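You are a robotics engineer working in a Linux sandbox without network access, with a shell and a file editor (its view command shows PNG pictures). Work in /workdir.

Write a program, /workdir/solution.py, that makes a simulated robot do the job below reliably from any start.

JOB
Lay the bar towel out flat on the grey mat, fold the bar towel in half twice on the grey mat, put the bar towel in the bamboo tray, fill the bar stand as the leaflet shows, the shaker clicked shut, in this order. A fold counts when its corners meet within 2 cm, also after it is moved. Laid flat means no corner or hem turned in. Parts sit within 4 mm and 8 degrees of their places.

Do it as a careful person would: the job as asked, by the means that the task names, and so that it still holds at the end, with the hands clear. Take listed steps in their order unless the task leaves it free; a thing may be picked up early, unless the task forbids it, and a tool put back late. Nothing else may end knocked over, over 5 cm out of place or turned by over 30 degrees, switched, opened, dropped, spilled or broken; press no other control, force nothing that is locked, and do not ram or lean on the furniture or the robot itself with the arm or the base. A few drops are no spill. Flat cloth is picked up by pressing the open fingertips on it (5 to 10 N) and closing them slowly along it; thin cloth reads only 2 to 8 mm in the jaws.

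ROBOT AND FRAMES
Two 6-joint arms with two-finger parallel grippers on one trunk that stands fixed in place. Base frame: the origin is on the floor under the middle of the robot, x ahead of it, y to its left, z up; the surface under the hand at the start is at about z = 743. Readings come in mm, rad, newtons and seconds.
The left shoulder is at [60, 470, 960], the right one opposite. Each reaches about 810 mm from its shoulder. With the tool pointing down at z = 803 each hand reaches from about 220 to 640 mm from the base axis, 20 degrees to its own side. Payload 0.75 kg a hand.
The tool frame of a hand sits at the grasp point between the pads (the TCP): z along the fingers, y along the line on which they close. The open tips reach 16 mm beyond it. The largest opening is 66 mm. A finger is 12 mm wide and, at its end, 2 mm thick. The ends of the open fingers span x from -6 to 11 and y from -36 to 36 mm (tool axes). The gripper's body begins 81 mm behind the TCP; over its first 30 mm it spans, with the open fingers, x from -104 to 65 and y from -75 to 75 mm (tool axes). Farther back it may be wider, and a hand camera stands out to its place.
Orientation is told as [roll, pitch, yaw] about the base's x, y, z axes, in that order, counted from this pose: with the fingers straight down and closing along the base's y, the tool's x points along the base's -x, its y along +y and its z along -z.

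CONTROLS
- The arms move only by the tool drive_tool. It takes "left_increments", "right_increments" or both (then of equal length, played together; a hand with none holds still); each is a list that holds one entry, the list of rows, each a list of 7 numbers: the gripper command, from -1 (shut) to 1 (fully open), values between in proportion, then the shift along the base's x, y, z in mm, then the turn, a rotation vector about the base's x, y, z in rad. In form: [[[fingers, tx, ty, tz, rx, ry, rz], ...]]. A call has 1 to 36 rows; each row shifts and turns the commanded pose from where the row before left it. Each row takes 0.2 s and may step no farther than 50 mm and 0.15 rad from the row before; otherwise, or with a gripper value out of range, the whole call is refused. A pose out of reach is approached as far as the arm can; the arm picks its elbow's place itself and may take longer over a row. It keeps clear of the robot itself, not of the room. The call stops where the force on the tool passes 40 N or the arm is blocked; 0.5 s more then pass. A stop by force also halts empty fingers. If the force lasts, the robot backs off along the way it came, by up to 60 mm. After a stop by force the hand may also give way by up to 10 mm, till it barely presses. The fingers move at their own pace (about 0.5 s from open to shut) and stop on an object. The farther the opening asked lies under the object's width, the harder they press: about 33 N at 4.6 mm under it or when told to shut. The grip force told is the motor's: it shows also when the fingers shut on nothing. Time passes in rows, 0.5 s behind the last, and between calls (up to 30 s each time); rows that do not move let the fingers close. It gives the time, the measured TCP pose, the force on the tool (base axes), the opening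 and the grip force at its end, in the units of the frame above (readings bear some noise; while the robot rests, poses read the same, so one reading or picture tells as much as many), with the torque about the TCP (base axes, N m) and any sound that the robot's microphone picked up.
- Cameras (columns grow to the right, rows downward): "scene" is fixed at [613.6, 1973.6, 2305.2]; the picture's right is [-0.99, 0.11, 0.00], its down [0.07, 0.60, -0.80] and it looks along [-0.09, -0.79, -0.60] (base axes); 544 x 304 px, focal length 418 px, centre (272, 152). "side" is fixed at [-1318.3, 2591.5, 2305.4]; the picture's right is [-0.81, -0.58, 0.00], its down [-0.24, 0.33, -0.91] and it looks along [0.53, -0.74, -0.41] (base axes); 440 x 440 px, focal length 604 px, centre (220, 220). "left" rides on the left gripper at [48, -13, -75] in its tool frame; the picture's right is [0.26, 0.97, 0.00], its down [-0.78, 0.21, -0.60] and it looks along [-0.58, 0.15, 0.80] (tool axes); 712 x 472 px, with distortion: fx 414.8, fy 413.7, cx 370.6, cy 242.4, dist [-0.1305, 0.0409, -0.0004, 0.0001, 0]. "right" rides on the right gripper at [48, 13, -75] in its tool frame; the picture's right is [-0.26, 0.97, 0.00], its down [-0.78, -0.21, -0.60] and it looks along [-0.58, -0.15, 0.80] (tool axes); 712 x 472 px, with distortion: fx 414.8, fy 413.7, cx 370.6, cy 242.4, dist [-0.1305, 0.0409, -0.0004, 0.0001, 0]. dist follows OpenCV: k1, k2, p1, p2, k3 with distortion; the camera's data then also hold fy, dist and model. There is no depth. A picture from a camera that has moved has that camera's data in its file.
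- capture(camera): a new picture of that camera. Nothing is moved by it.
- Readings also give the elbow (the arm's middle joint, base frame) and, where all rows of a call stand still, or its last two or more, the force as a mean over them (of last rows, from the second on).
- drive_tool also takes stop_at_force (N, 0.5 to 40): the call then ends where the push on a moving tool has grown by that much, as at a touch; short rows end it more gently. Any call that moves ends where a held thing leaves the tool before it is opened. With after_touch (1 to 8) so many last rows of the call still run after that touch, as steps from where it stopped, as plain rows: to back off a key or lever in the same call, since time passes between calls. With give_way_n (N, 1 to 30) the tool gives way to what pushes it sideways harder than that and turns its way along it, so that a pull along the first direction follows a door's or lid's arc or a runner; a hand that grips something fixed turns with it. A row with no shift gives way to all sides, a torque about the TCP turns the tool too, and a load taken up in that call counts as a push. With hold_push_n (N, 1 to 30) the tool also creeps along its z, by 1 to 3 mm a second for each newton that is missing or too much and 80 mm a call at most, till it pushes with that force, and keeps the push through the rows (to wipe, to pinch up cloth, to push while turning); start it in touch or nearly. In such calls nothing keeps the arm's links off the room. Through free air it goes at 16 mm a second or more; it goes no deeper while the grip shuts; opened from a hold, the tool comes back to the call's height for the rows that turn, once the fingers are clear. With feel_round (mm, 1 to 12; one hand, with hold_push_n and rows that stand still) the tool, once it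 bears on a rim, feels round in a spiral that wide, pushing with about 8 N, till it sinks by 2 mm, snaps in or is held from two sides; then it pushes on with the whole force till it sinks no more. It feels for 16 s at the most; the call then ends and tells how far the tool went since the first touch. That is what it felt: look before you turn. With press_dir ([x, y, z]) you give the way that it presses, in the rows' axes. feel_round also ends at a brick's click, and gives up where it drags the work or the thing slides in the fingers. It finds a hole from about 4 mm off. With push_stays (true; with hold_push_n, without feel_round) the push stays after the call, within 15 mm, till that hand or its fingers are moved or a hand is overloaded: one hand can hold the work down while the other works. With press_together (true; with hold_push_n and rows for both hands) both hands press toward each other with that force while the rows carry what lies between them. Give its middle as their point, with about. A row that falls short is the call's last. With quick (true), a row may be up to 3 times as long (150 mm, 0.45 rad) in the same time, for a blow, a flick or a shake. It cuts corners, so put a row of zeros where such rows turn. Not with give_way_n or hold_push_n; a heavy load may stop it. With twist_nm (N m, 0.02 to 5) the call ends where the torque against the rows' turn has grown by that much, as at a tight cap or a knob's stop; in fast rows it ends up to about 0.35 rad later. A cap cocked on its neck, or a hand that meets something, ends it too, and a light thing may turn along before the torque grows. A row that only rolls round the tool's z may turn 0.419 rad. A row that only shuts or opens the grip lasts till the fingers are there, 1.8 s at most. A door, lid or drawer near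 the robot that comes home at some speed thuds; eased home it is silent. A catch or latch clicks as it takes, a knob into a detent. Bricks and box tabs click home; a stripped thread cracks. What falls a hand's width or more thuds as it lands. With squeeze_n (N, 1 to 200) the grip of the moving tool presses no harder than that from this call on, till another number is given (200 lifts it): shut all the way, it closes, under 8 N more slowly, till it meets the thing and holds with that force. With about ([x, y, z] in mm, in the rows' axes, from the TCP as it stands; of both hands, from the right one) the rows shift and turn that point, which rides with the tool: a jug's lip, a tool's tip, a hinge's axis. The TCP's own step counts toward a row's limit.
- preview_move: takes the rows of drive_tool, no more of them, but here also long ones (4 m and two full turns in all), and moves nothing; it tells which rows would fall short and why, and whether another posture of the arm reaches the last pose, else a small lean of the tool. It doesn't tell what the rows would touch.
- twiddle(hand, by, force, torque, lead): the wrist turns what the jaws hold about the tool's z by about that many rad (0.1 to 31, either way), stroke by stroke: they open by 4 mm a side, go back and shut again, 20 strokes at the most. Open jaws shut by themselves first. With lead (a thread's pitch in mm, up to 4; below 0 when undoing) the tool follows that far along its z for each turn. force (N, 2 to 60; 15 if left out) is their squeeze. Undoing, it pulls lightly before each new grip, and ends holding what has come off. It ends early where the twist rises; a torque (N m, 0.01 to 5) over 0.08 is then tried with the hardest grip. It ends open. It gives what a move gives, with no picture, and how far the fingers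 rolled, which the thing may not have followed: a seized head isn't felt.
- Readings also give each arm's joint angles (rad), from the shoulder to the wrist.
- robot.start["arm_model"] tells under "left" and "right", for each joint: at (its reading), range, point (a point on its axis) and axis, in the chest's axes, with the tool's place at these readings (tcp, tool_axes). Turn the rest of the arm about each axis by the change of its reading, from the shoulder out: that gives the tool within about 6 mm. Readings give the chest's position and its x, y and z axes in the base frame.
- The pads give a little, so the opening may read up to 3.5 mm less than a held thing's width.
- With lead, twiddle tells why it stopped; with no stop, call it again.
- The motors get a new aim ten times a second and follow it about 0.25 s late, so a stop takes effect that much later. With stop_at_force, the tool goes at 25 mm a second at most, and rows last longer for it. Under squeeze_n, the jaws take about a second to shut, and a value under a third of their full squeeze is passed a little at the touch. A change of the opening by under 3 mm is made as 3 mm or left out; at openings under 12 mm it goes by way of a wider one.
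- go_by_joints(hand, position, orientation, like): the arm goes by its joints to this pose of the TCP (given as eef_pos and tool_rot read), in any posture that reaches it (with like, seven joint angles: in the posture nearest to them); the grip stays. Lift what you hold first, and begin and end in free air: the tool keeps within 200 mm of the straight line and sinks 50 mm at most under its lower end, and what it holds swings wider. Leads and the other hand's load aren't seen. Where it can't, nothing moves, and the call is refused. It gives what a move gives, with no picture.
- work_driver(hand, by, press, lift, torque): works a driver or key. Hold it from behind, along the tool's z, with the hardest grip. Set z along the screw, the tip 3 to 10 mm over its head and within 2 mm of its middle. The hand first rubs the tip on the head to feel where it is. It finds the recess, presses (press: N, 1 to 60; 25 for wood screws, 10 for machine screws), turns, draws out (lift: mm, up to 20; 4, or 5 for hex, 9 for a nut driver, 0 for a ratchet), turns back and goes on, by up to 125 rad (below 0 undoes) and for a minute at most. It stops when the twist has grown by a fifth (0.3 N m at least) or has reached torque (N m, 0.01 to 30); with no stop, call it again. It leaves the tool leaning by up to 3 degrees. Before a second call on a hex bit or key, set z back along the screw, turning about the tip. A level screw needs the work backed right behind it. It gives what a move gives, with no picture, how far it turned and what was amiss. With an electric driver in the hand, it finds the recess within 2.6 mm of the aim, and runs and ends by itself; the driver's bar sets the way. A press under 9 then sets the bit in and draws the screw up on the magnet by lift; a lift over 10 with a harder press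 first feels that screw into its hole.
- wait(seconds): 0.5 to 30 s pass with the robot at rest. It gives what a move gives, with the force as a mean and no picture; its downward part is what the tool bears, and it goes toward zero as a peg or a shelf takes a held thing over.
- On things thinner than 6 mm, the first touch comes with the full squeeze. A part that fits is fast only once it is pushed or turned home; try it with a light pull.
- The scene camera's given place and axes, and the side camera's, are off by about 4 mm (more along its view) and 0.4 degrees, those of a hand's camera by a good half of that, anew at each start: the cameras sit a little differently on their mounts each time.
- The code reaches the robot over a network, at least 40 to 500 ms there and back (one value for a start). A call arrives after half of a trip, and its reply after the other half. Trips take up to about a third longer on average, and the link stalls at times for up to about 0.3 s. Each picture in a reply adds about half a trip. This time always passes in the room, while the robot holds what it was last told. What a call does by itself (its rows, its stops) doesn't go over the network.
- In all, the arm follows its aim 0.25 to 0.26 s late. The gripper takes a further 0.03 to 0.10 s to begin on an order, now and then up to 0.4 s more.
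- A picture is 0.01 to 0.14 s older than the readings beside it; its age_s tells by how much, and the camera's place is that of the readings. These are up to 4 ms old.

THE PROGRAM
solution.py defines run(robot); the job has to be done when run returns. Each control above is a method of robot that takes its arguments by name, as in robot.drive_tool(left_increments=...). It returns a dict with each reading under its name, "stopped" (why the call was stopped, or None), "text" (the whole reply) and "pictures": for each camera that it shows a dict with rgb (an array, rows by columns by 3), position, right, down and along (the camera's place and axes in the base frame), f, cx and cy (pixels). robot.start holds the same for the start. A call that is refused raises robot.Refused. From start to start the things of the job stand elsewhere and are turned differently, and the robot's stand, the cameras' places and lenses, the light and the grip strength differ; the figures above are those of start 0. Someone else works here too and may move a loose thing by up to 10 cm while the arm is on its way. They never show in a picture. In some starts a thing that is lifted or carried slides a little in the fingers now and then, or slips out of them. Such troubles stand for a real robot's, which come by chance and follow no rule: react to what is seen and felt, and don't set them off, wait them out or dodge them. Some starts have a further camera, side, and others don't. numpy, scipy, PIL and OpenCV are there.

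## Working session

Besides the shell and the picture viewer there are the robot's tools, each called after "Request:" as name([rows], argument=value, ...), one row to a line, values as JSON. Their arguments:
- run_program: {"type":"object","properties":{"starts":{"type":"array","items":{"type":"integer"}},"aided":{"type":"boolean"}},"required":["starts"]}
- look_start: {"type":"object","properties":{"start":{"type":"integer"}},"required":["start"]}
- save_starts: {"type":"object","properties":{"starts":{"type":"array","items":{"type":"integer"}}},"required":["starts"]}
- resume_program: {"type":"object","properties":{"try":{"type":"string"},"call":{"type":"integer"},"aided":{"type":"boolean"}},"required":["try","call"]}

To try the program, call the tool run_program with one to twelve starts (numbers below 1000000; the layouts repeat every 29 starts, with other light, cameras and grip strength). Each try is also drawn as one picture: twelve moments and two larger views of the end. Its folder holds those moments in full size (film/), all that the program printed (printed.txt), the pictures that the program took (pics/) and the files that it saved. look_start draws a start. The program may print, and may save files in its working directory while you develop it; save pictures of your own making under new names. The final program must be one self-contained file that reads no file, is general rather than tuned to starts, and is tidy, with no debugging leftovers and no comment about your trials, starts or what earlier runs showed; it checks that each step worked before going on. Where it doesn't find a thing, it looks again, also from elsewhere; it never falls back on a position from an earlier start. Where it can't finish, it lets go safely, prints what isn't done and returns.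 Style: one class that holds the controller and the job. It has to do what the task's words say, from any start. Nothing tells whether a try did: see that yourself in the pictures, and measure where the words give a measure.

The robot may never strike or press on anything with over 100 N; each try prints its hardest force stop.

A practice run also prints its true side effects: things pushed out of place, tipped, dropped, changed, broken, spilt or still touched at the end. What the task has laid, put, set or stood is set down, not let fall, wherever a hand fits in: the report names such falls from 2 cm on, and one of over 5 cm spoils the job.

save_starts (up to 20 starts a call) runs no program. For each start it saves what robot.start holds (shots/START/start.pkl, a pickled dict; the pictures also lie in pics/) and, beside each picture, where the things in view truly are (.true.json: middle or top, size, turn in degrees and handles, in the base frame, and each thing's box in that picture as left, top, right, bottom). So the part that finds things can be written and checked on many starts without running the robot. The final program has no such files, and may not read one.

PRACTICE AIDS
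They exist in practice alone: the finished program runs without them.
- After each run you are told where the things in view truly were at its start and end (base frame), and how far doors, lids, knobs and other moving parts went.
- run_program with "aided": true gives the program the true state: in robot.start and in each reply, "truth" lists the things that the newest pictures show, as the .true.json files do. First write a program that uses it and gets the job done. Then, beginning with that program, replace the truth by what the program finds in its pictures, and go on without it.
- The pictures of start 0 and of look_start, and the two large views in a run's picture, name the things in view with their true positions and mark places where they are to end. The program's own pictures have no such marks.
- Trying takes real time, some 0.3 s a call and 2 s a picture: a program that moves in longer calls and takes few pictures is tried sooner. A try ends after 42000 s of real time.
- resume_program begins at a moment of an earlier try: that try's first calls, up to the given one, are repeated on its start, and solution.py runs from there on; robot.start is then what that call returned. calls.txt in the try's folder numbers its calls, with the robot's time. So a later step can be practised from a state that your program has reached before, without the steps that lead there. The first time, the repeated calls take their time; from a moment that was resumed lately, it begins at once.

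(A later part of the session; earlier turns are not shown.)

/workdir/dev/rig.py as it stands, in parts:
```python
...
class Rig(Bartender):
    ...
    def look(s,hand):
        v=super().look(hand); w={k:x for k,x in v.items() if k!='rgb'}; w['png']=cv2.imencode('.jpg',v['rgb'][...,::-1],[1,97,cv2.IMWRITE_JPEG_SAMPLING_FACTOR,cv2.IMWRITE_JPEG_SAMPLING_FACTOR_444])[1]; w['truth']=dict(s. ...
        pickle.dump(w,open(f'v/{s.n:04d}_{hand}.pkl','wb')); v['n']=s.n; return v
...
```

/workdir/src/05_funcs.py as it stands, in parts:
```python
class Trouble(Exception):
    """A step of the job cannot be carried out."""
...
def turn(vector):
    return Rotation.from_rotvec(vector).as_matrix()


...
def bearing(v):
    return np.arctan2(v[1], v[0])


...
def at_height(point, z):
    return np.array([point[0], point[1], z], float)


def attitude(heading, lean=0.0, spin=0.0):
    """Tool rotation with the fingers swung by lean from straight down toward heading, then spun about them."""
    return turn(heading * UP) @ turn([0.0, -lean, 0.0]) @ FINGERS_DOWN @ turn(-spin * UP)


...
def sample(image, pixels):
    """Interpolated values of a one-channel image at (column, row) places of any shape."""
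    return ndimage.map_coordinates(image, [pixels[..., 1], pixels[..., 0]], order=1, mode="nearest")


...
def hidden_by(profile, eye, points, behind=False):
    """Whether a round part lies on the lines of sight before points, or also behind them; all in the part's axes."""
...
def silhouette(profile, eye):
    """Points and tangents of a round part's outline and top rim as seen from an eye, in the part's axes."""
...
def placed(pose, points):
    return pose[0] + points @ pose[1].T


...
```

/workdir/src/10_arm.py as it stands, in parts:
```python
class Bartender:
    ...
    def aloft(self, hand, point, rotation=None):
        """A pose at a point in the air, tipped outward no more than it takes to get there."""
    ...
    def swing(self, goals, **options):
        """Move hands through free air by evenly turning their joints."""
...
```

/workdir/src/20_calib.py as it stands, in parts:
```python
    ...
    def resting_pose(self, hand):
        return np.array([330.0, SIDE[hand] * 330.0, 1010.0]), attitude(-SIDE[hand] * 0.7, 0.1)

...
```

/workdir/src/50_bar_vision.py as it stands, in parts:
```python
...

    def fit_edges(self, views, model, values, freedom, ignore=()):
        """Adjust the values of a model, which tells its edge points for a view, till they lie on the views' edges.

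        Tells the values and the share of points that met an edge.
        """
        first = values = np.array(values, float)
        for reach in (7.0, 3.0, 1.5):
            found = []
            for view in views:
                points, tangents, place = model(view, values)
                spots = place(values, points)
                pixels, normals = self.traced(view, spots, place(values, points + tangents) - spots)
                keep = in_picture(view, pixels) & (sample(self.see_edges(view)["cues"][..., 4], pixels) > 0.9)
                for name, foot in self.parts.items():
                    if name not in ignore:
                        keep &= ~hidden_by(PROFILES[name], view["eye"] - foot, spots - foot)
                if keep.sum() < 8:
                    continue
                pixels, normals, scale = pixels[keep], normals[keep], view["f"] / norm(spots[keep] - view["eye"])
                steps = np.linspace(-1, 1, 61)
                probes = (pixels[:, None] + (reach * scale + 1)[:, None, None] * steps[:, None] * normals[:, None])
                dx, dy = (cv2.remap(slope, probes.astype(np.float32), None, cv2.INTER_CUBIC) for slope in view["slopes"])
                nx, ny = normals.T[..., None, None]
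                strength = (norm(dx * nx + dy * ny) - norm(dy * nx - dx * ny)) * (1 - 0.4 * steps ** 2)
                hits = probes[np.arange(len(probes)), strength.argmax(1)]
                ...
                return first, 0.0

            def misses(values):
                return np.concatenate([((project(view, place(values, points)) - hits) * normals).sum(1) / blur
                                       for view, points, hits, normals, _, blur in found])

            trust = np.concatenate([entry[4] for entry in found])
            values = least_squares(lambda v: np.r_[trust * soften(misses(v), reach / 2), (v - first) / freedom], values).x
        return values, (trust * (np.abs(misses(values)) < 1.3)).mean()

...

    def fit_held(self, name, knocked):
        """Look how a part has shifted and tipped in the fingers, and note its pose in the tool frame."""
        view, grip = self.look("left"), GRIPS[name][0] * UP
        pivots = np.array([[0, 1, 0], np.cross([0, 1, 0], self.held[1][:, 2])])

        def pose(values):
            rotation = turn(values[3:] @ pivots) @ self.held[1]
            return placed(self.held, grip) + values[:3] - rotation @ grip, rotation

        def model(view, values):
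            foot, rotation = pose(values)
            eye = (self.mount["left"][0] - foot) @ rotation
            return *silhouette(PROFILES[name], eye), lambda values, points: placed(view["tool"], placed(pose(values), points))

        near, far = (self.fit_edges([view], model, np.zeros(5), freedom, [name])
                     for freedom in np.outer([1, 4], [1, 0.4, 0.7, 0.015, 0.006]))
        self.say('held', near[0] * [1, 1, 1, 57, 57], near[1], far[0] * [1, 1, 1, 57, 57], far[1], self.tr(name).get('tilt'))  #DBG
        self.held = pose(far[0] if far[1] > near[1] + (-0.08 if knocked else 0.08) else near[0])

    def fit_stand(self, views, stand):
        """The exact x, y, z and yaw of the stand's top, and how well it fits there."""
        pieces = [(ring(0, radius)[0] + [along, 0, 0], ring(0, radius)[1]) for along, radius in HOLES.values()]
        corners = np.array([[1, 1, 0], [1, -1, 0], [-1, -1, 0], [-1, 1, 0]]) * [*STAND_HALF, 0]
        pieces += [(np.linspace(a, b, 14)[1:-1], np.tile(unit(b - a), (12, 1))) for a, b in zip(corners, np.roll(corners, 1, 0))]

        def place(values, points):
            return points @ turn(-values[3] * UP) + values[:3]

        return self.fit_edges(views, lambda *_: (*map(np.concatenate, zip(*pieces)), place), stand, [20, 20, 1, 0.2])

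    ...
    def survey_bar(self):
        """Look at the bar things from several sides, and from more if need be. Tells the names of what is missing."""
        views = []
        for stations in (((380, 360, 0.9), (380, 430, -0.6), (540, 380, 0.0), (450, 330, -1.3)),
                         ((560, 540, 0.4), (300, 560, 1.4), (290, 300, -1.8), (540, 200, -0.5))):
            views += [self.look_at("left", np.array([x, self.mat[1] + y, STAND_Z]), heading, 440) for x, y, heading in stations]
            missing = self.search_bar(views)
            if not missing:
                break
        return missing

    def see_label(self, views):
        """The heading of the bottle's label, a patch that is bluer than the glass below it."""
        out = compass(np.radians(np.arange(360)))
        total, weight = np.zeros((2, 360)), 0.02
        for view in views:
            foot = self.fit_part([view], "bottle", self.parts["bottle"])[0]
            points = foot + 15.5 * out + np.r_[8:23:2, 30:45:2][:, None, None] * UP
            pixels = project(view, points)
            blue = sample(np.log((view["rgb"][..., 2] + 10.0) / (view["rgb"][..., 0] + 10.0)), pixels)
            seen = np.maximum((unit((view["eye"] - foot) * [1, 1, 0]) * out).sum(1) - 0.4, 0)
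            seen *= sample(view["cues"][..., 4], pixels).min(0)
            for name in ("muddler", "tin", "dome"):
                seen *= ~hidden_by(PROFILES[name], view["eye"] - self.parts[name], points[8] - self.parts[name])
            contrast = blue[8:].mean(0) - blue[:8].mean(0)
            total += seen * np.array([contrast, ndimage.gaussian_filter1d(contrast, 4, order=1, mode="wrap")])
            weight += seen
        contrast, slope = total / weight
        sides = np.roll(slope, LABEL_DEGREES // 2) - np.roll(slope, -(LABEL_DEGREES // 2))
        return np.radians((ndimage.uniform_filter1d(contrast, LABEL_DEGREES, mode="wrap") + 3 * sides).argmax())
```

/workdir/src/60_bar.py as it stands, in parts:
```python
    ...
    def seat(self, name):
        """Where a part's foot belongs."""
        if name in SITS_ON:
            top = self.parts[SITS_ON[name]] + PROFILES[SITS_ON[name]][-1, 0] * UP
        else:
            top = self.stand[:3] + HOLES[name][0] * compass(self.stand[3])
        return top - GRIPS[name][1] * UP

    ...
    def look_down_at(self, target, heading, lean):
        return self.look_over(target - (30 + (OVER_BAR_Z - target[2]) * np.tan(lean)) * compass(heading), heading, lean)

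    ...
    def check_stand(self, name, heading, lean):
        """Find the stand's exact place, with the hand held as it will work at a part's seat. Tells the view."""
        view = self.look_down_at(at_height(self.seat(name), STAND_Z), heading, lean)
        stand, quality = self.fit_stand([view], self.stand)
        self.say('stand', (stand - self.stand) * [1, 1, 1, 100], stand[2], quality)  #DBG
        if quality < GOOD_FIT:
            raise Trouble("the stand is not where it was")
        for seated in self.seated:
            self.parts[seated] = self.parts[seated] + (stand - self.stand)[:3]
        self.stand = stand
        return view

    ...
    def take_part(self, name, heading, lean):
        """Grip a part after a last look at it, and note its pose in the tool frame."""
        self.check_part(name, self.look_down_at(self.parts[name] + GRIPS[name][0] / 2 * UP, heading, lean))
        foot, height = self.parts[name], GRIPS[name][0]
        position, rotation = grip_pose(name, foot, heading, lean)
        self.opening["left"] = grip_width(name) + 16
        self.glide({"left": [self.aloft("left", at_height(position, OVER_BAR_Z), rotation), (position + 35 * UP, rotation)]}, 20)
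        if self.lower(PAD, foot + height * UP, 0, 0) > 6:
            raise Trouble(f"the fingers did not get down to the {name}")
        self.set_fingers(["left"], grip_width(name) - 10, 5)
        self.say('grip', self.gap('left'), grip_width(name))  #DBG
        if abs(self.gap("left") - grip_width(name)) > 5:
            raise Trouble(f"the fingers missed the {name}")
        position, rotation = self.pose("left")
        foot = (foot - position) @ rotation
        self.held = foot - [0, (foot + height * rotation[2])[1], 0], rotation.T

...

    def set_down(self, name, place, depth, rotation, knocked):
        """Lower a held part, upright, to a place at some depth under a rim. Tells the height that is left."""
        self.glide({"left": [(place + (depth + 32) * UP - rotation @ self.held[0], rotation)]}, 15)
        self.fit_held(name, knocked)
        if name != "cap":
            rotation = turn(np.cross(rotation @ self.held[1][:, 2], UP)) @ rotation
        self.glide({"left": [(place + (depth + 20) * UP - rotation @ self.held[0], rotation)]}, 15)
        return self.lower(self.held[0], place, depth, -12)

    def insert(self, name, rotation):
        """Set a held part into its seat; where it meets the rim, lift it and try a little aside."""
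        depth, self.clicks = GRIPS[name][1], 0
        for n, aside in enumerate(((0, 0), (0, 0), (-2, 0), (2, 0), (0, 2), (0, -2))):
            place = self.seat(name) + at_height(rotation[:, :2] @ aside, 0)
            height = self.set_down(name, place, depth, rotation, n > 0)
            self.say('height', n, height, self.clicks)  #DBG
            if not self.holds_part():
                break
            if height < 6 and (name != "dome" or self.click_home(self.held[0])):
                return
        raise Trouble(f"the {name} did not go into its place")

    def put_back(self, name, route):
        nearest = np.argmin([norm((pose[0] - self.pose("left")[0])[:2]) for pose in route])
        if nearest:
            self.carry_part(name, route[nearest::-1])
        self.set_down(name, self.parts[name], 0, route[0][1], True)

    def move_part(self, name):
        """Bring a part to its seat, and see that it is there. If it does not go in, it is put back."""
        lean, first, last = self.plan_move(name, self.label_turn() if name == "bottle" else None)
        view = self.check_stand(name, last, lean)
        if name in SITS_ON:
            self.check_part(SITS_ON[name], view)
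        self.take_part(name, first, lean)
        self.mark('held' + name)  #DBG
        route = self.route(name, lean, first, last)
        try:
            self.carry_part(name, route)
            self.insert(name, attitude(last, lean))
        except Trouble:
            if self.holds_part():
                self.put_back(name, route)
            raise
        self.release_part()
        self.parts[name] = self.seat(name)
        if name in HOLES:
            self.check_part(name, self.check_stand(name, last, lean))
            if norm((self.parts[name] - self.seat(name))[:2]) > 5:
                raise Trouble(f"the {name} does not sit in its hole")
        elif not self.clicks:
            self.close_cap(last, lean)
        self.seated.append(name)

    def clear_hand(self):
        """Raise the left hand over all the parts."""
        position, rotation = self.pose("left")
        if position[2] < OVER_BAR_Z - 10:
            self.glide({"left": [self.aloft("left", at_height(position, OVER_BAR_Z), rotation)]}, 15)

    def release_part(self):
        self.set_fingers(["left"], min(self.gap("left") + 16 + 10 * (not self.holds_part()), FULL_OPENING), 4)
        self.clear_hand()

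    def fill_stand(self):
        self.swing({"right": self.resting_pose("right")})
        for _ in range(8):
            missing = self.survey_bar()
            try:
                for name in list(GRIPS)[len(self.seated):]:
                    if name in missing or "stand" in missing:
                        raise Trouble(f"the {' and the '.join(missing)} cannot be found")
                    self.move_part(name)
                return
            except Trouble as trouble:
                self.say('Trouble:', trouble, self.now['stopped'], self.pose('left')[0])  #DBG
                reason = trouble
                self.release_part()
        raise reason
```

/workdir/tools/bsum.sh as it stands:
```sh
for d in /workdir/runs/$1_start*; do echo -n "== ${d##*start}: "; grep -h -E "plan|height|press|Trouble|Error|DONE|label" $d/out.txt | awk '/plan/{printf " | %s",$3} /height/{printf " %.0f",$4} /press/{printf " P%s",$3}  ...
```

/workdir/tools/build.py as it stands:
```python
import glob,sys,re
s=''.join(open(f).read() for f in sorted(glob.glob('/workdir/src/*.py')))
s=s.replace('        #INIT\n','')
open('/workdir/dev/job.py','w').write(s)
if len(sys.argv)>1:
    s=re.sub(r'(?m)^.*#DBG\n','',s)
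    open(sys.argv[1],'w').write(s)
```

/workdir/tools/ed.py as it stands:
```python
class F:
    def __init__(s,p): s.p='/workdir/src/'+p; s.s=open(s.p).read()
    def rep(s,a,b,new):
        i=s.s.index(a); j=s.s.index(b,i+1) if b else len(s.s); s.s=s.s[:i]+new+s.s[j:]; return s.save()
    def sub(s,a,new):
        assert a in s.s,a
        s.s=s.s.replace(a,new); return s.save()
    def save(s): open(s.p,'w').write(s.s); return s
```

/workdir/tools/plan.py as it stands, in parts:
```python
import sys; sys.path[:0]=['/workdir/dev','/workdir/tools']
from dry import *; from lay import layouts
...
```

View /workdir/view/a.jpg

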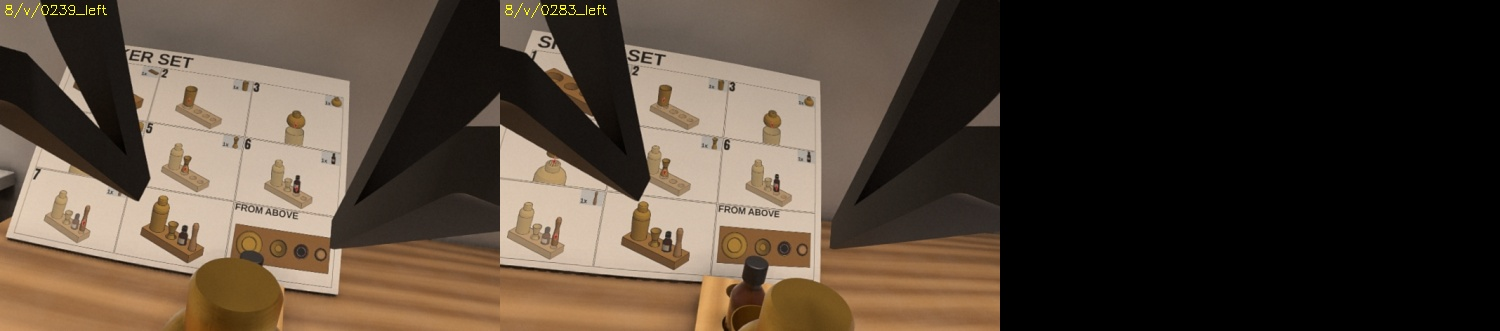

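```bash
cd /workdir && cat > /tmp/e.py <<'EOF'
import sys; sys.path.insert(0,'/workdir/tools')
from ed import F
f=F('50_bar_vision.py')
f.rep('    def fit_held(','    def fit_stand(','''    def side_view(self, place):
        """A picture of a place from the right hand, shifted so that it agrees with the left one about the stand."""
        station = self.mat + [40, -20, 190]
        self.swing({"right": self.aloft("right", station, attitude(bearing(place - station), 0.45))})
        view = self.look("right")
        stand, quality = self.fit_stand([view], self.stand)
        shift = place - stand[:3] - turn((stand - self.stand)[3] * UP) @ (place - self.stand[:3])
        self.say('side', shift, quality)  #DBG
        return dict(view, eye=view["eye"] + shift) if quality > GOOD_FIT else view

    def fit_held(self, name, place):
        """See from two sides how a part has shifted and tipped in the fingers, and note its pose in the tool frame."""
        views, grip = [self.side_view(place), self.look("left")], GRIPS[name][0] * UP
        tool, pivots = self.pose("left"), np.array([[0, 1, 0], np.cross([0, 1, 0], self.held[1][:, 2])])

        def pose(values):
            rotation = turn(values[3:] @ pivots) @ self.held[1]
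            return placed(self.held, grip) + values[:3] - rotation @ grip, rotation

        def model(view, values):
            foot, rotation = pose(values)
            eye = ((view["eye"] - tool[0]) @ tool[1] - foot) @ rotation
            return *silhouette(PROFILES[name], eye), lambda values, points: placed(tool, placed(pose(values), points))

        near, far = (self.fit_edges(views, model, np.zeros(5), freedom, [name])
                     for freedom in np.outer([1, 4], [1, 0.4, 0.7, 0.015, 0.006]))
        self.held = pose(far[0] if far[1] > near[1] + 0.06 else near[0])
        self.say('held', near[0] * [1, 1, 1, 57, 57], near[1], far[0] * [1, 1, 1, 57, 57], far[1], self.off(name, placed(tool, placed(self.held, PROFILES[name][-1, 0] / 2 * UP)) - PROFILES[name][-1, 0] / 2 * UP), 57 * (tool[1] @ self.held[1])[:2, 2], self.tr(name).get('tilt'))  #DBG

''')
f.sub('''                for name, foot in self.parts.items():
                    if name not in ignore:
                        keep &= ~hidden_by(PROFILES[name], view["eye"] - foot, spots - foot)
''','''                keep &= self.in_sight(view["eye"], spots, ignore)
''')
f.sub('''    def fit_edges(''','''    def in_sight(self, eye, points, ignore):
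        """Whether points are hidden neither by the stand's top nor by a part."""
        crossing = eye + (points - eye) * (self.stand[2] - eye[2]) / (points[:, 2:] - eye[2])
        aside = (np.abs((crossing - self.stand[:3]) @ turn(self.stand[3] * UP))[:, :2] > STAND_HALF).any(1)
        seen = aside | (points[:, 2] > self.stand[2] - 6)
        for name, foot in self.parts.items():
            if name not in ignore:
                seen &= ~hidden_by(PROFILES[name], eye - foot, points - foot)
        return seen

    def fit_edges(''')
f.sub('def fit_edges(self, views, model, values, freedom, ignore=()):','def fit_edges(self, views, model, values, freedom, ignore=(), enough=20):')
f.sub('(trust * (np.abs(misses(values)) < 1.3)).mean()','(trust * (np.abs(misses(values)) < 1.3)).sum() / max(len(trust), enough)')
f.sub('stand, [20, 20, 1, 0.2])','stand, [20, 20, 1, 0.2],\n                              enough=80)')
f.sub('''            seen *= sample(view["cues"][..., 4], pixels).min(0)
            for name in ("muddler", "tin", "dome"):
                seen *= ~hidden_by(PROFILES[name], view["eye"] - self.parts[name], points[8] - self.parts[name])
''','''            seen *= sample(view["cues"][..., 4], pixels).min(0) * self.in_sight(view["eye"], points[8], ["bottle"])
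''')
f=F('60_bar.py')
f.rep('        view = self.look_down_at(at_height(self.seat(name), STAND_Z)','        for seated in','''        for aside, lean in ((0, lean), (1.2, 0.1), (-1.2, 0.1)):
            view = self.look_down_at(at_height(self.seat(name), STAND_Z), heading + aside, lean)
            stand, quality = self.fit_stand([view], self.stand)
            self.say('stand', (stand - self.stand) * [1, 1, 1, 100], stand[2], quality)  #DBG
            if quality > GOOD_FIT:
                break
        else:
            raise Trouble("the stand is not where it was")
''')
f.sub('depth, rotation, knocked):','depth, rotation):').sub('self.fit_held(name, knocked)','self.fit_held(name, place)').sub('rotation, n > 0)','rotation)').sub('route[0][1], True)','route[0][1])')
f.sub('[:2]) > 5:\n                raise Trouble(f"the {name} does not sit','[:2]) > 10:\n                raise Trouble(f"the {name} does not sit')
f.sub('''        self.swing({"right": self.resting_pose("right")})
        for _ in range(8):
''','''        for _ in range(8):
''')
f.sub('''FULL_OPENING), 4)
        self.clear_hand()
''','''FULL_OPENING), 4)
        self.clear_hand()
        self.swing({"right": self.resting_pose("right")})
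''')
F('50_bar_vision.py').sub('''        views = []
        for stations in (((380''','''        views = []
        self.swing({"right": self.resting_pose("right")})
        for stations in (((380''')
EOF
python3 /tmp/e.py && python3 tools/build.py
```

```text
(no output)
```

Request:
run_program(starts=[8,9,14,17], aided=true)

```text
start 8: the program ran to its end; ended at 798 s after 548 calls; force stops 0; side effects: none; picture: runs/039_start8/film.png
truly, at the start (base frame, mm): bar towel middle [627.0, -422.0, 761.0], its own corners [[629.0, -484.0, 741.0], [732.0, -465.0, 750.0], [615.0, -340.0, 744.0], [592.0, -467.0, 741.0]], 18% lying open; grey mat top [456.0, -30.0, 743.0], turned -90.0 degrees; towel tray top [404.0, -452.0, 746.0], turned -91.0 degrees; bamboo bar stand middle [592.0, 238.0, 755.0], turned -8.0 degrees; gold shaker tin middle [385.0, 305.0, 790.0], turned -3.0 degrees; gold jigger middle [288.0, 280.0, 777.0], turned 5.0 degrees; small bitters bottle middle [445.0, 404.0, 785.0], turned -172.0 degrees; wooden muddler middle [355.0, 376.0, 802.0], turned -86.0 degrees; gold strainer dome middle [325.0, 478.0, 764.0], turned 13.0 degrees; gold shaker cap middle [478.0, 338.0, 751.0], turned 125.0 degrees; bamboo tray middle [404.0, -452.0, 751.0], turned -91.0 degrees
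truly, at the end (base frame, mm): bar towel middle [627.0, -422.0, 761.0], its own corners [[629.0, -484.0, 741.0], [732.0, -465.0, 750.0], [615.0, -340.0, 744.0], [592.0, -467.0, 741.0]], 18% lying open; grey mat top [456.0, -30.0, 743.0], turned -90.0 degrees; towel tray top [404.0, -452.0, 746.0], turned -91.0 degrees; bamboo bar stand middle [591.0, 238.0, 755.0], turned -7.0 degrees; gold shaker tin middle [517.0, 248.0, 798.0], turned 5.0 degrees; gold jigger middle [585.0, 239.0, 785.0], turned -13.0 degrees; small bitters bottle middle [635.0, 231.0, 793.0], turned -5.0 degrees; wooden muddler middle [679.0, 227.0, 810.0], turned -104.0 degrees; gold strainer dome middle [517.0, 248.0, 865.0], turned 12.0 degrees; gold shaker cap middle [517.0, 248.0, 887.0], turned -165.0 degrees; leaflet middle [822.0, 319.0, 873.0], turned -90.0 degrees; bamboo tray middle [404.0, -452.0, 751.0], turned -91.0 degrees

start 9: the program ran to its end; ended at 477 s after 290 calls; force stops 0; side effects: none; picture: runs/039_start9/film.png
truly, at the start (base frame, mm): bar towel middle [655.0, -443.0, 762.0], its own corners [[687.0, -516.0, 741.0], [755.0, -463.0, 749.0], [722.0, -380.0, 741.0], [576.0, -517.0, 741.0]], 20% lying open; grey mat top [456.0, -30.0, 743.0], turned -90.0 degrees; towel tray top [390.0, -433.0, 746.0], turned -93.0 degrees; bamboo bar stand middle [623.0, 327.0, 755.0], turned -71.0 degrees; gold shaker tin middle [477.0, 483.0, 790.0], turned 171.0 degrees; gold jigger middle [407.0, 300.0, 777.0], turned -139.0 degrees; small bitters bottle middle [298.0, 330.0, 785.0], turned -141.0 degrees; wooden muddler middle [306.0, 410.0, 802.0], turned -61.0 degrees; gold strainer dome middle [427.0, 388.0, 764.0], turned 90.0 degrees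; gold shaker cap middle [484.0, 257.0, 751.0], turned 93.0 degrees; bamboo tray middle [390.0, -433.0, 751.0], turned -93.0 degrees
truly, at the end (base frame, mm): bar towel middle [655.0, -443.0, 762.0], its own corners [[687.0, -516.0, 741.0], [755.0, -463.0, 749.0], [722.0, -380.0, 741.0], [576.0, -517.0, 741.0]], 20% lying open; grey mat top [456.0, -30.0, 743.0], turned -90.0 degrees; towel tray top [390.0, -433.0, 746.0], turned -93.0 degrees; bamboo bar stand middle [623.0, 327.0, 755.0], turned -71.0 degrees; gold shaker tin middle [599.0, 397.0, 798.0], turned 160.0 degrees; gold jigger middle [622.0, 335.0, 785.0], turned -6.0 degrees; small bitters bottle middle [638.0, 285.0, 793.0], turned -73.0 degrees; wooden muddler middle [651.0, 243.0, 810.0], turned -91.0 degrees; gold strainer dome middle [599.0, 397.0, 865.0], turned 90.0 degrees; gold shaker cap middle [599.0, 397.0, 887.0], turned 113.0 degrees; bamboo tray middle [390.0, -433.0, 751.0], turned -93.0 degrees; leaflet middle [830.0, 338.0, 873.0], turned -90.0 degrees

start 14: the program ran to its end; ended at 520 s after 306 calls; force stops 0; side effects: none; picture: runs/039_start14/film.png
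truly, at the start (base frame, mm): bar towel middle [628.0, -347.0, 762.0], its own corners [[639.0, -411.0, 741.0], [727.0, -353.0, 750.0], [697.0, -271.0, 741.0], [576.0, -418.0, 741.0]], 19% lying open; grey mat top [456.0, -30.0, 743.0], turned -90.0 degrees; towel tray top [386.0, -458.0, 746.0], turned -92.0 degrees; bamboo bar stand middle [602.0, 329.0, 755.0], turned 58.0 degrees; gold shaker tin middle [352.0, 472.0, 790.0], turned 76.0 degrees; gold jigger middle [411.0, 286.0, 777.0], turned -90.0 degrees; small bitters bottle middle [337.0, 249.0, 785.0], turned -60.0 degrees; wooden muddler middle [358.0, 394.0, 802.0], turned -81.0 degrees; gold strainer dome middle [453.0, 393.0, 764.0], turned 74.0 degrees; gold shaker cap middle [294.0, 359.0, 751.0], turned 117.0 degrees; bamboo tray middle [386.0, -458.0, 751.0], turned -92.0 degrees
truly, at the end (base frame, mm): bar towel middle [628.0, -347.0, 762.0], its own corners [[639.0, -411.0, 741.0], [727.0, -353.0, 750.0], [697.0, -271.0, 741.0], [576.0, -418.0, 741.0]], 19% lying open; grey mat top [456.0, -30.0, 743.0], turned -90.0 degrees; towel tray top [386.0, -458.0, 746.0], turned -92.0 degrees; bamboo bar stand middle [603.0, 329.0, 755.0], turned 58.0 degrees; gold shaker tin middle [565.0, 267.0, 798.0], turned -6.0 degrees; gold jigger middle [600.0, 322.0, 785.0], turned -155.0 degrees; small bitters bottle middle [626.0, 368.0, 793.0], turned 56.0 degrees; wooden muddler middle [650.0, 405.0, 810.0], turned -60.0 degrees; gold strainer dome middle [565.0, 267.0, 865.0], turned 103.0 degrees; bamboo tray middle [386.0, -458.0, 751.0], turned -92.0 degrees; leaflet middle [813.0, 223.0, 873.0], turned -91.0 degrees

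start 17: the program ran to its end; ended at 449 s after 287 calls; force stops 0; side effects: none; picture: runs/039_start17/film.png
truly, at the start (base frame, mm): bar towel middle [609.0, -342.0, 760.0], its own corners [[611.0, -411.0, 742.0], [710.0, -365.0, 766.0], [672.0, -256.0, 741.0], [541.0, -413.0, 741.0]], 20% lying open; grey mat top [406.0, -30.0, 743.0], turned -90.0 degrees; towel tray top [338.0, -458.0, 746.0], turned -87.0 degrees; bamboo bar stand middle [532.0, 350.0, 755.0], turned -72.0 degrees; gold shaker tin middle [287.0, 490.0, 790.0], turned 93.0 degrees; gold jigger middle [262.0, 321.0, 777.0], turned -91.0 degrees; small bitters bottle middle [359.0, 367.0, 785.0], turned -136.0 degrees; wooden muddler middle [225.0, 385.0, 802.0], turned -88.0 degrees; gold strainer dome middle [379.0, 497.0, 764.0], turned -46.0 degrees; gold shaker cap middle [394.0, 255.0, 751.0], turned 43.0 degrees; bamboo tray middle [338.0, -458.0, 751.0], turned -87.0 degrees
truly, at the end (base frame, mm): bar towel middle [609.0, -342.0, 760.0], its own corners [[611.0, -411.0, 742.0], [710.0, -365.0, 766.0], [672.0, -256.0, 741.0], [541.0, -413.0, 741.0]], 20% lying open; grey mat top [406.0, -30.0, 743.0], turned -90.0 degrees; towel tray top [338.0, -458.0, 746.0], turned -87.0 degrees; bamboo bar stand middle [533.0, 350.0, 755.0], turned -72.0 degrees; gold shaker tin middle [511.0, 421.0, 798.0], turned 82.0 degrees; gold jigger middle [530.0, 359.0, 785.0], turned 59.0 degrees; small bitters bottle middle [547.0, 308.0, 793.0], turned -72.0 degrees; wooden muddler middle [559.0, 266.0, 810.0], turned -128.0 degrees; gold strainer dome middle [511.0, 421.0, 865.0], turned -56.0 degrees; gold shaker cap middle [511.0, 421.0, 887.0], turned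 66.0 degrees; leaflet middle [772.0, 211.0, 873.0], turned -93.0 degrees; bamboo tray middle [338.0, -458.0, 751.0], turned -87.0 degrees
```

```bash
cd /workdir; bash tools/bsum.sh 039; grep -h -E " (side|held) " runs/039_start*/out.txt | paste - - | sed -E 's/\[[0-9]+\] //g; s/  +/ /g' | cut -c1-160
```

```text
== 14:  | tin 2 | dome 5 P10 | cap <[137] Trouble: the fingers missed the cap None [289.5 361.1 762.5]> | cap 2 P10 | jigger 1 L2 | bottle 1 | muddler 2 <[306] DONE -2.0>
== 17:  | tin 1 | dome 2 P10 | cap 2 P10 | jigger 1 L-0 | bottle 1 | muddler 1 <[287] DONE 0.0>
== 8:  | tin 1 | dome 2 P10 | cap 1 P10 | jigger 20 9 23 12 13 23 <[276] Trouble: the jigger did not go into its place None [302.2 274.3 811.7]> | jigger 4 L-2 | bottle 22 22 22 22 22 22 <[441] Trouble: the bottle did not go into its place None [460.1 400.  827.9]> L-1 | bottle 1 | muddler 1 <[548] DONE 2.0>
== 9:  | tin 1 | dome 1 P10 | cap 2 P10 | jigger -0 L-1 | bottle 2 | muddler 2 <[290] DONE -2.0>
side [-0.5 -3.2 -0.3] 0.72	held [ 0.6 -0.3 -0.5 -0.1 0.2] 0.7 [ 0.9 -0.6 -0.5 -0.3 0.4] 0.69 [ 0.7 -1.5 -0.5] [-0.1 -0.5] 1
side [-0.1 -3.2 -0.4] 0.93	held [ 0.4 -0.3 -0.6 0.6 -0.1] 0.71 [ 0.4 -0.4 -0.8 0.8 -0.2] 0.73 [ 0.8 -0.8 -0.3] [0.7 0.1] 0
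side [ 0.8 -1.5 -0.2] 0.95	held [ 0.1 -0.1 -1.6 0. -0.1] 0.51 [ 0.7 -0.2 -2.4 1. -0.9] 0.53 [ 1.9 -0.9 -0.2] [-0.4 -0. ] 1
side [-0.7 -4.4 -1.3] 0.92	held [-0.3 -0.3 -0.5 0.1 -0.3] 0.7 [-0.3 -0.4 -0.8 0.1 -0.4] 0.69 [ 2.1 -1. -0.8] [ 0.4 -0.7] 1
side [ 1.7 -3.6 -1.1] 0.89	held [-1.1 0. 0.6 0.2 -0.2] 0.72 [-1.7 0.2 1.2 0.6 -0.3] 0.72 [ 2.3 -1. -2.1] [-0.2 0.1] 1
side [ 2. -5.1 -1.3] 0.63	held [ 1.5 0.3 -0.4 -0.5 0. ] 0.69 [ 1.9 0.2 -0.8 -1. 0.1] 0.7 [ 3. -1.5 -0.8] [-0.1 0.2] 0
side [-1.5 -4.7 1.3] 0.95	held [ 1.1 -0.1 -0.7 -0.1 0. ] 0.81 [ 1.2 -0.1 -0.8 -0.1 0. ] 0.82 [-0.5 -2. 1. ] [ 0.2 -0.2] 0
side [-1.8 -3.2 1.2] 0.98	held [ 1.5 -0.1 -1.2 1.1 -0.1] 0.68 [ 1.4 -0.1 -1.3 1.4 -0.3] 0.69 [-0.1 -1.4 -0.1] [ 1.4 -0.7] 1
side [-0.9 -2.9 1.3] 0.98	held [-0.3 0.1 -1.6 -0.3 -0. ] 0.72 [-0.1 0.1 -1.8 -0.5 -0.1] 0.71 [ 0.3 -1.1 1. ] [-0.2 -0.1] 0
side [-0.8 -3.3 0.6] 0.97	held [-0.5 0.2 -0.2 0.7 0.1] 0.71 [-0.6 0.3 -0.1 0.8 0.1] 0.7 [ 0.2 -1.7 -0.2] [0. 0.7] 0
side [-1.9 -5.3 0.2] 0.96	held [-0.3 0.3 0.1 0.6 0.4] 0.69 [-0.4 0.1 0.1 0.8 0.7] 0.69 [ 0.3 -1.8 -1.2] [ 0.2 -1.3] 1
side [-1.5 -2.8 -0.1] 0.91	held [ 1.6 -0.5 0.6 -0.6 0.1] 0.7 [ 1.8 -0.7 0.7 -0.7 0.2] 0.7 [ 0.1 -0.3 -0.9] [0.2 0.7] 1
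side [0.6 0.7 2.2] 0.98	held [ 1.7 0.1 -2.1 -0.3 0.1] 0.81 [ 1.8 -0. -2.2 -0.3 0.2] 0.82 [-0.9 0.1 2.3] [-0.1 -0.2] 0
side [ 0.6 -0.5 1.5] 0.98	held [ 1.3 0.2 -1.8 -0.4 0.1] 0.79 [ 1.5 0.2 -2. -0.6 0.1] 0.8 [-1.1 -0.7 2.6] [-0.5 0.5] 0
side [0.4 0.1 2.1] 0.98	held [ 0.5 0.1 -1.9 -0.2 -0.1] 0.56 [ 0.9 -0. -2.5 0.2 -0.6] 0.58 [-0.7 -0.7 2.5] [-0.3 -0.2] 1
side [-1.2 -0.4 2.1] 0.98	held [ 0. -0.1 -0.3 -0.3 -0.2] 0.85 [ 0.1 0.1 -0.4 -0.4 -0.4] 0.87 [-0.6 0.5 1.5] [0. 0.2] 1
side [ 0.6 -2.6 0.9] 0.98	held [ 0.1 -0.1 -2. -2. -0.7] 0.73 [ 0.6 0.4 -2.5 -2.6 -1.4] 0.79 [-0.2 -0.4 1.6] [1.4 2. ] 4
side [ 0.9 -1.5 1.8] 0.96	held [ 0.3 0.1 -0.3 -0.5 -0.2] 0.76 [ 0.4 0.4 -0.4 -0.7 -0.6] 0.79 [-0. -0.3 1.5] [0.5 2.5] 3
side [ 0.4 -2.2 1.1] 0.97	held [ 0. -0.2 -0.5 0.1 -1. ] 0.71 [ 0.1 0.2 -0.6 0.2 -1.8] 0.79 [ 0.4 -0.6 2. ] [3. 2.3] 4
side [ 1. -1.9 1.5] 0.96	held [-0. 0.1 0.1 -0.6 0.1] 0.72 [-0. 0.1 0. -0.9 0.2] 0.74 [-0.1 -0.5 1.3] [2.8 3. ] 4
side [-0.5 -1.7 1.6] 0.97	held [ 0.3 -0.2 -0.4 0.2 -0.2] 0.86 [ 0.3 -0.2 -0.5 0.2 -0.2] 0.85 [-0.8 -0.3 1.7] [2.9 2.8] 4
side [-0.8 -3.2 1.9] 0.96	held [ 0.6 -0.3 -1.1 -0.2 -0.1] 0.82 [ 0.7 -0.3 -1.3 -0.3 -0.1] 0.8 [-0.8 -0.1 1.8] [-0.6 4.2] 4
side [-0.3 0.2 2. ] 0.95	held [ 0.8 -0.2 -1. 0.1 -0.1] 0.8 [ 0.9 -0.2 -1.2 0.1 -0.1] 0.81 [-0.8 0. 2.8] [ 0.2 -0.1] 0
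side [0.4 0.4 1.7] 0.96	held [-1.6 -0.1 0.5 -0.3 -0. ] 0.69 [-2.1 0.1 1.1 0.1 -0.2] 0.69 [1.1 4.2 0.7] [0.4 0.2] 1
side [-2.5 -3.3 -0.1] 0.95	held [ 0.2 0.2 -0.7 2.7 0.5] 0.67 [-0.5 0.2 -0.3 4.2 0.5] 0.72 [1.4 3.7 0. ] [4.7 1.1] 7
side [0.4 0.2 1.8] 0.96	held [-1.3 -0.6 1.5 0.6 -0.1] 0.64 [-2.9 -0.2 3.2 2.6 -0.5] 0.65 [ 2.2 5.2 -0.8] [4.9 1.8] 8
side [-0.1 -1.1 1.4] 0.98	held [ 0.4 0.4 -0.4 1.9 0.2] 0.77 [ 0.2 0.5 -0.3 2.9 -0.2] 0.75 [1.8 4. 0.4] [6.3 2.1] 8
side [-0.3 -0.6 1.6] 0.97	held [-0.7 -0.3 0.6 0.6 -0.1] 0.7 [-1.4 0. 1.5 1.7 -0.5] 0.72 [ 1.3 5. -0.4] [6.9 2.6] 8
side [-0.7 -1.2 1.3] 0.96	held [-1.1 -0.2 1.2 -0.8 -0.3] 0.66 [-1.9 0.3 2.2 -0.1 -0.7] 0.66 [ 2.4 6.2 -1.5] [6.1 2.7] 8
side [-3.3 0.6 0.2] 0.94	held [ 2. 0.6 -2.5 2.3 0.2] 0.65 [ 2.4 0.9 -3. 2.6 -0.4] 0.71 [-2.5 -1.9 0.5] [-6.1 -5.1] 8
side [1.6 0.1 1.9] 0.94	held [-0.9 0.4 -0.7 0.3 0.6] 0.71 [-0.4 -0.1 -1.2 -0.8 1.6] 0.71 [-0.8 -0.7 1.9] [-0.3 -1.1] 1
side [-0.1 0.7 1.4] 0.96	held [-0.2 0.9 -3.2 2.2 0.6] 0.5 [-0.2 0.6 -3.6 -0.1 5.1] 0.69 [-0.2 0.8 2.5] [6.2 2. ] 6
side [0.4 1.2 3.5] 0.95	held [ 1.2 -0. -1.3 -0.1 -0.1] 0.7 [ 1.3 -0.1 -1.6 -0.2 -0.2] 0.71 [-0.5 -1. 1.8] [-0.3 0.2] 0
side [1.5 0.2 2.2] 0.97	held [ 0.8 0. -0.7 0.5 -0.1] 0.74 [ 0.8 0.1 -0.7 0.6 -0.3] 0.73 [ 0.1 -0.2 0.6] [ 0.9 -0.1] 0
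side [2.1 0.9 2.5] 0.97	held [ 0.5 0.1 -0.3 -0.6 0.2] 0.64 [ 0.4 0.1 -0.5 -1.5 1.4] 0.67 [-0.2 -0.7 1.1] [-0.2 0.2] 0
side [1.4 1.9 2.1] 0.92	held [ 0.2 0.9 -0.6 0.3 1.1] 0.8 [ 0.3 0.7 -0.8 -0.1 1.5] 0.82 [0.2 0.5 1.3] [1. 0.5] 2
side [0.3 2.7 2.3] 0.91	held [-0.1 -0.1 1.8 0.1 0.1] 0.74 [-0.2 -0.1 2.1 0.2 0.3] 0.73 [ 0.2 -1.2 1.7] [ 0.3 -0.4] 1
side [2. 0.1 1.2] 0.95	held [-0.3 0.2 -0.2 -0.4 0.3] 0.76 [-0.3 0.2 -0.2 -0.5 0.4] 0.75 [ 0.8 -1.1 0.7] [-0.4 -0. ] 0
```

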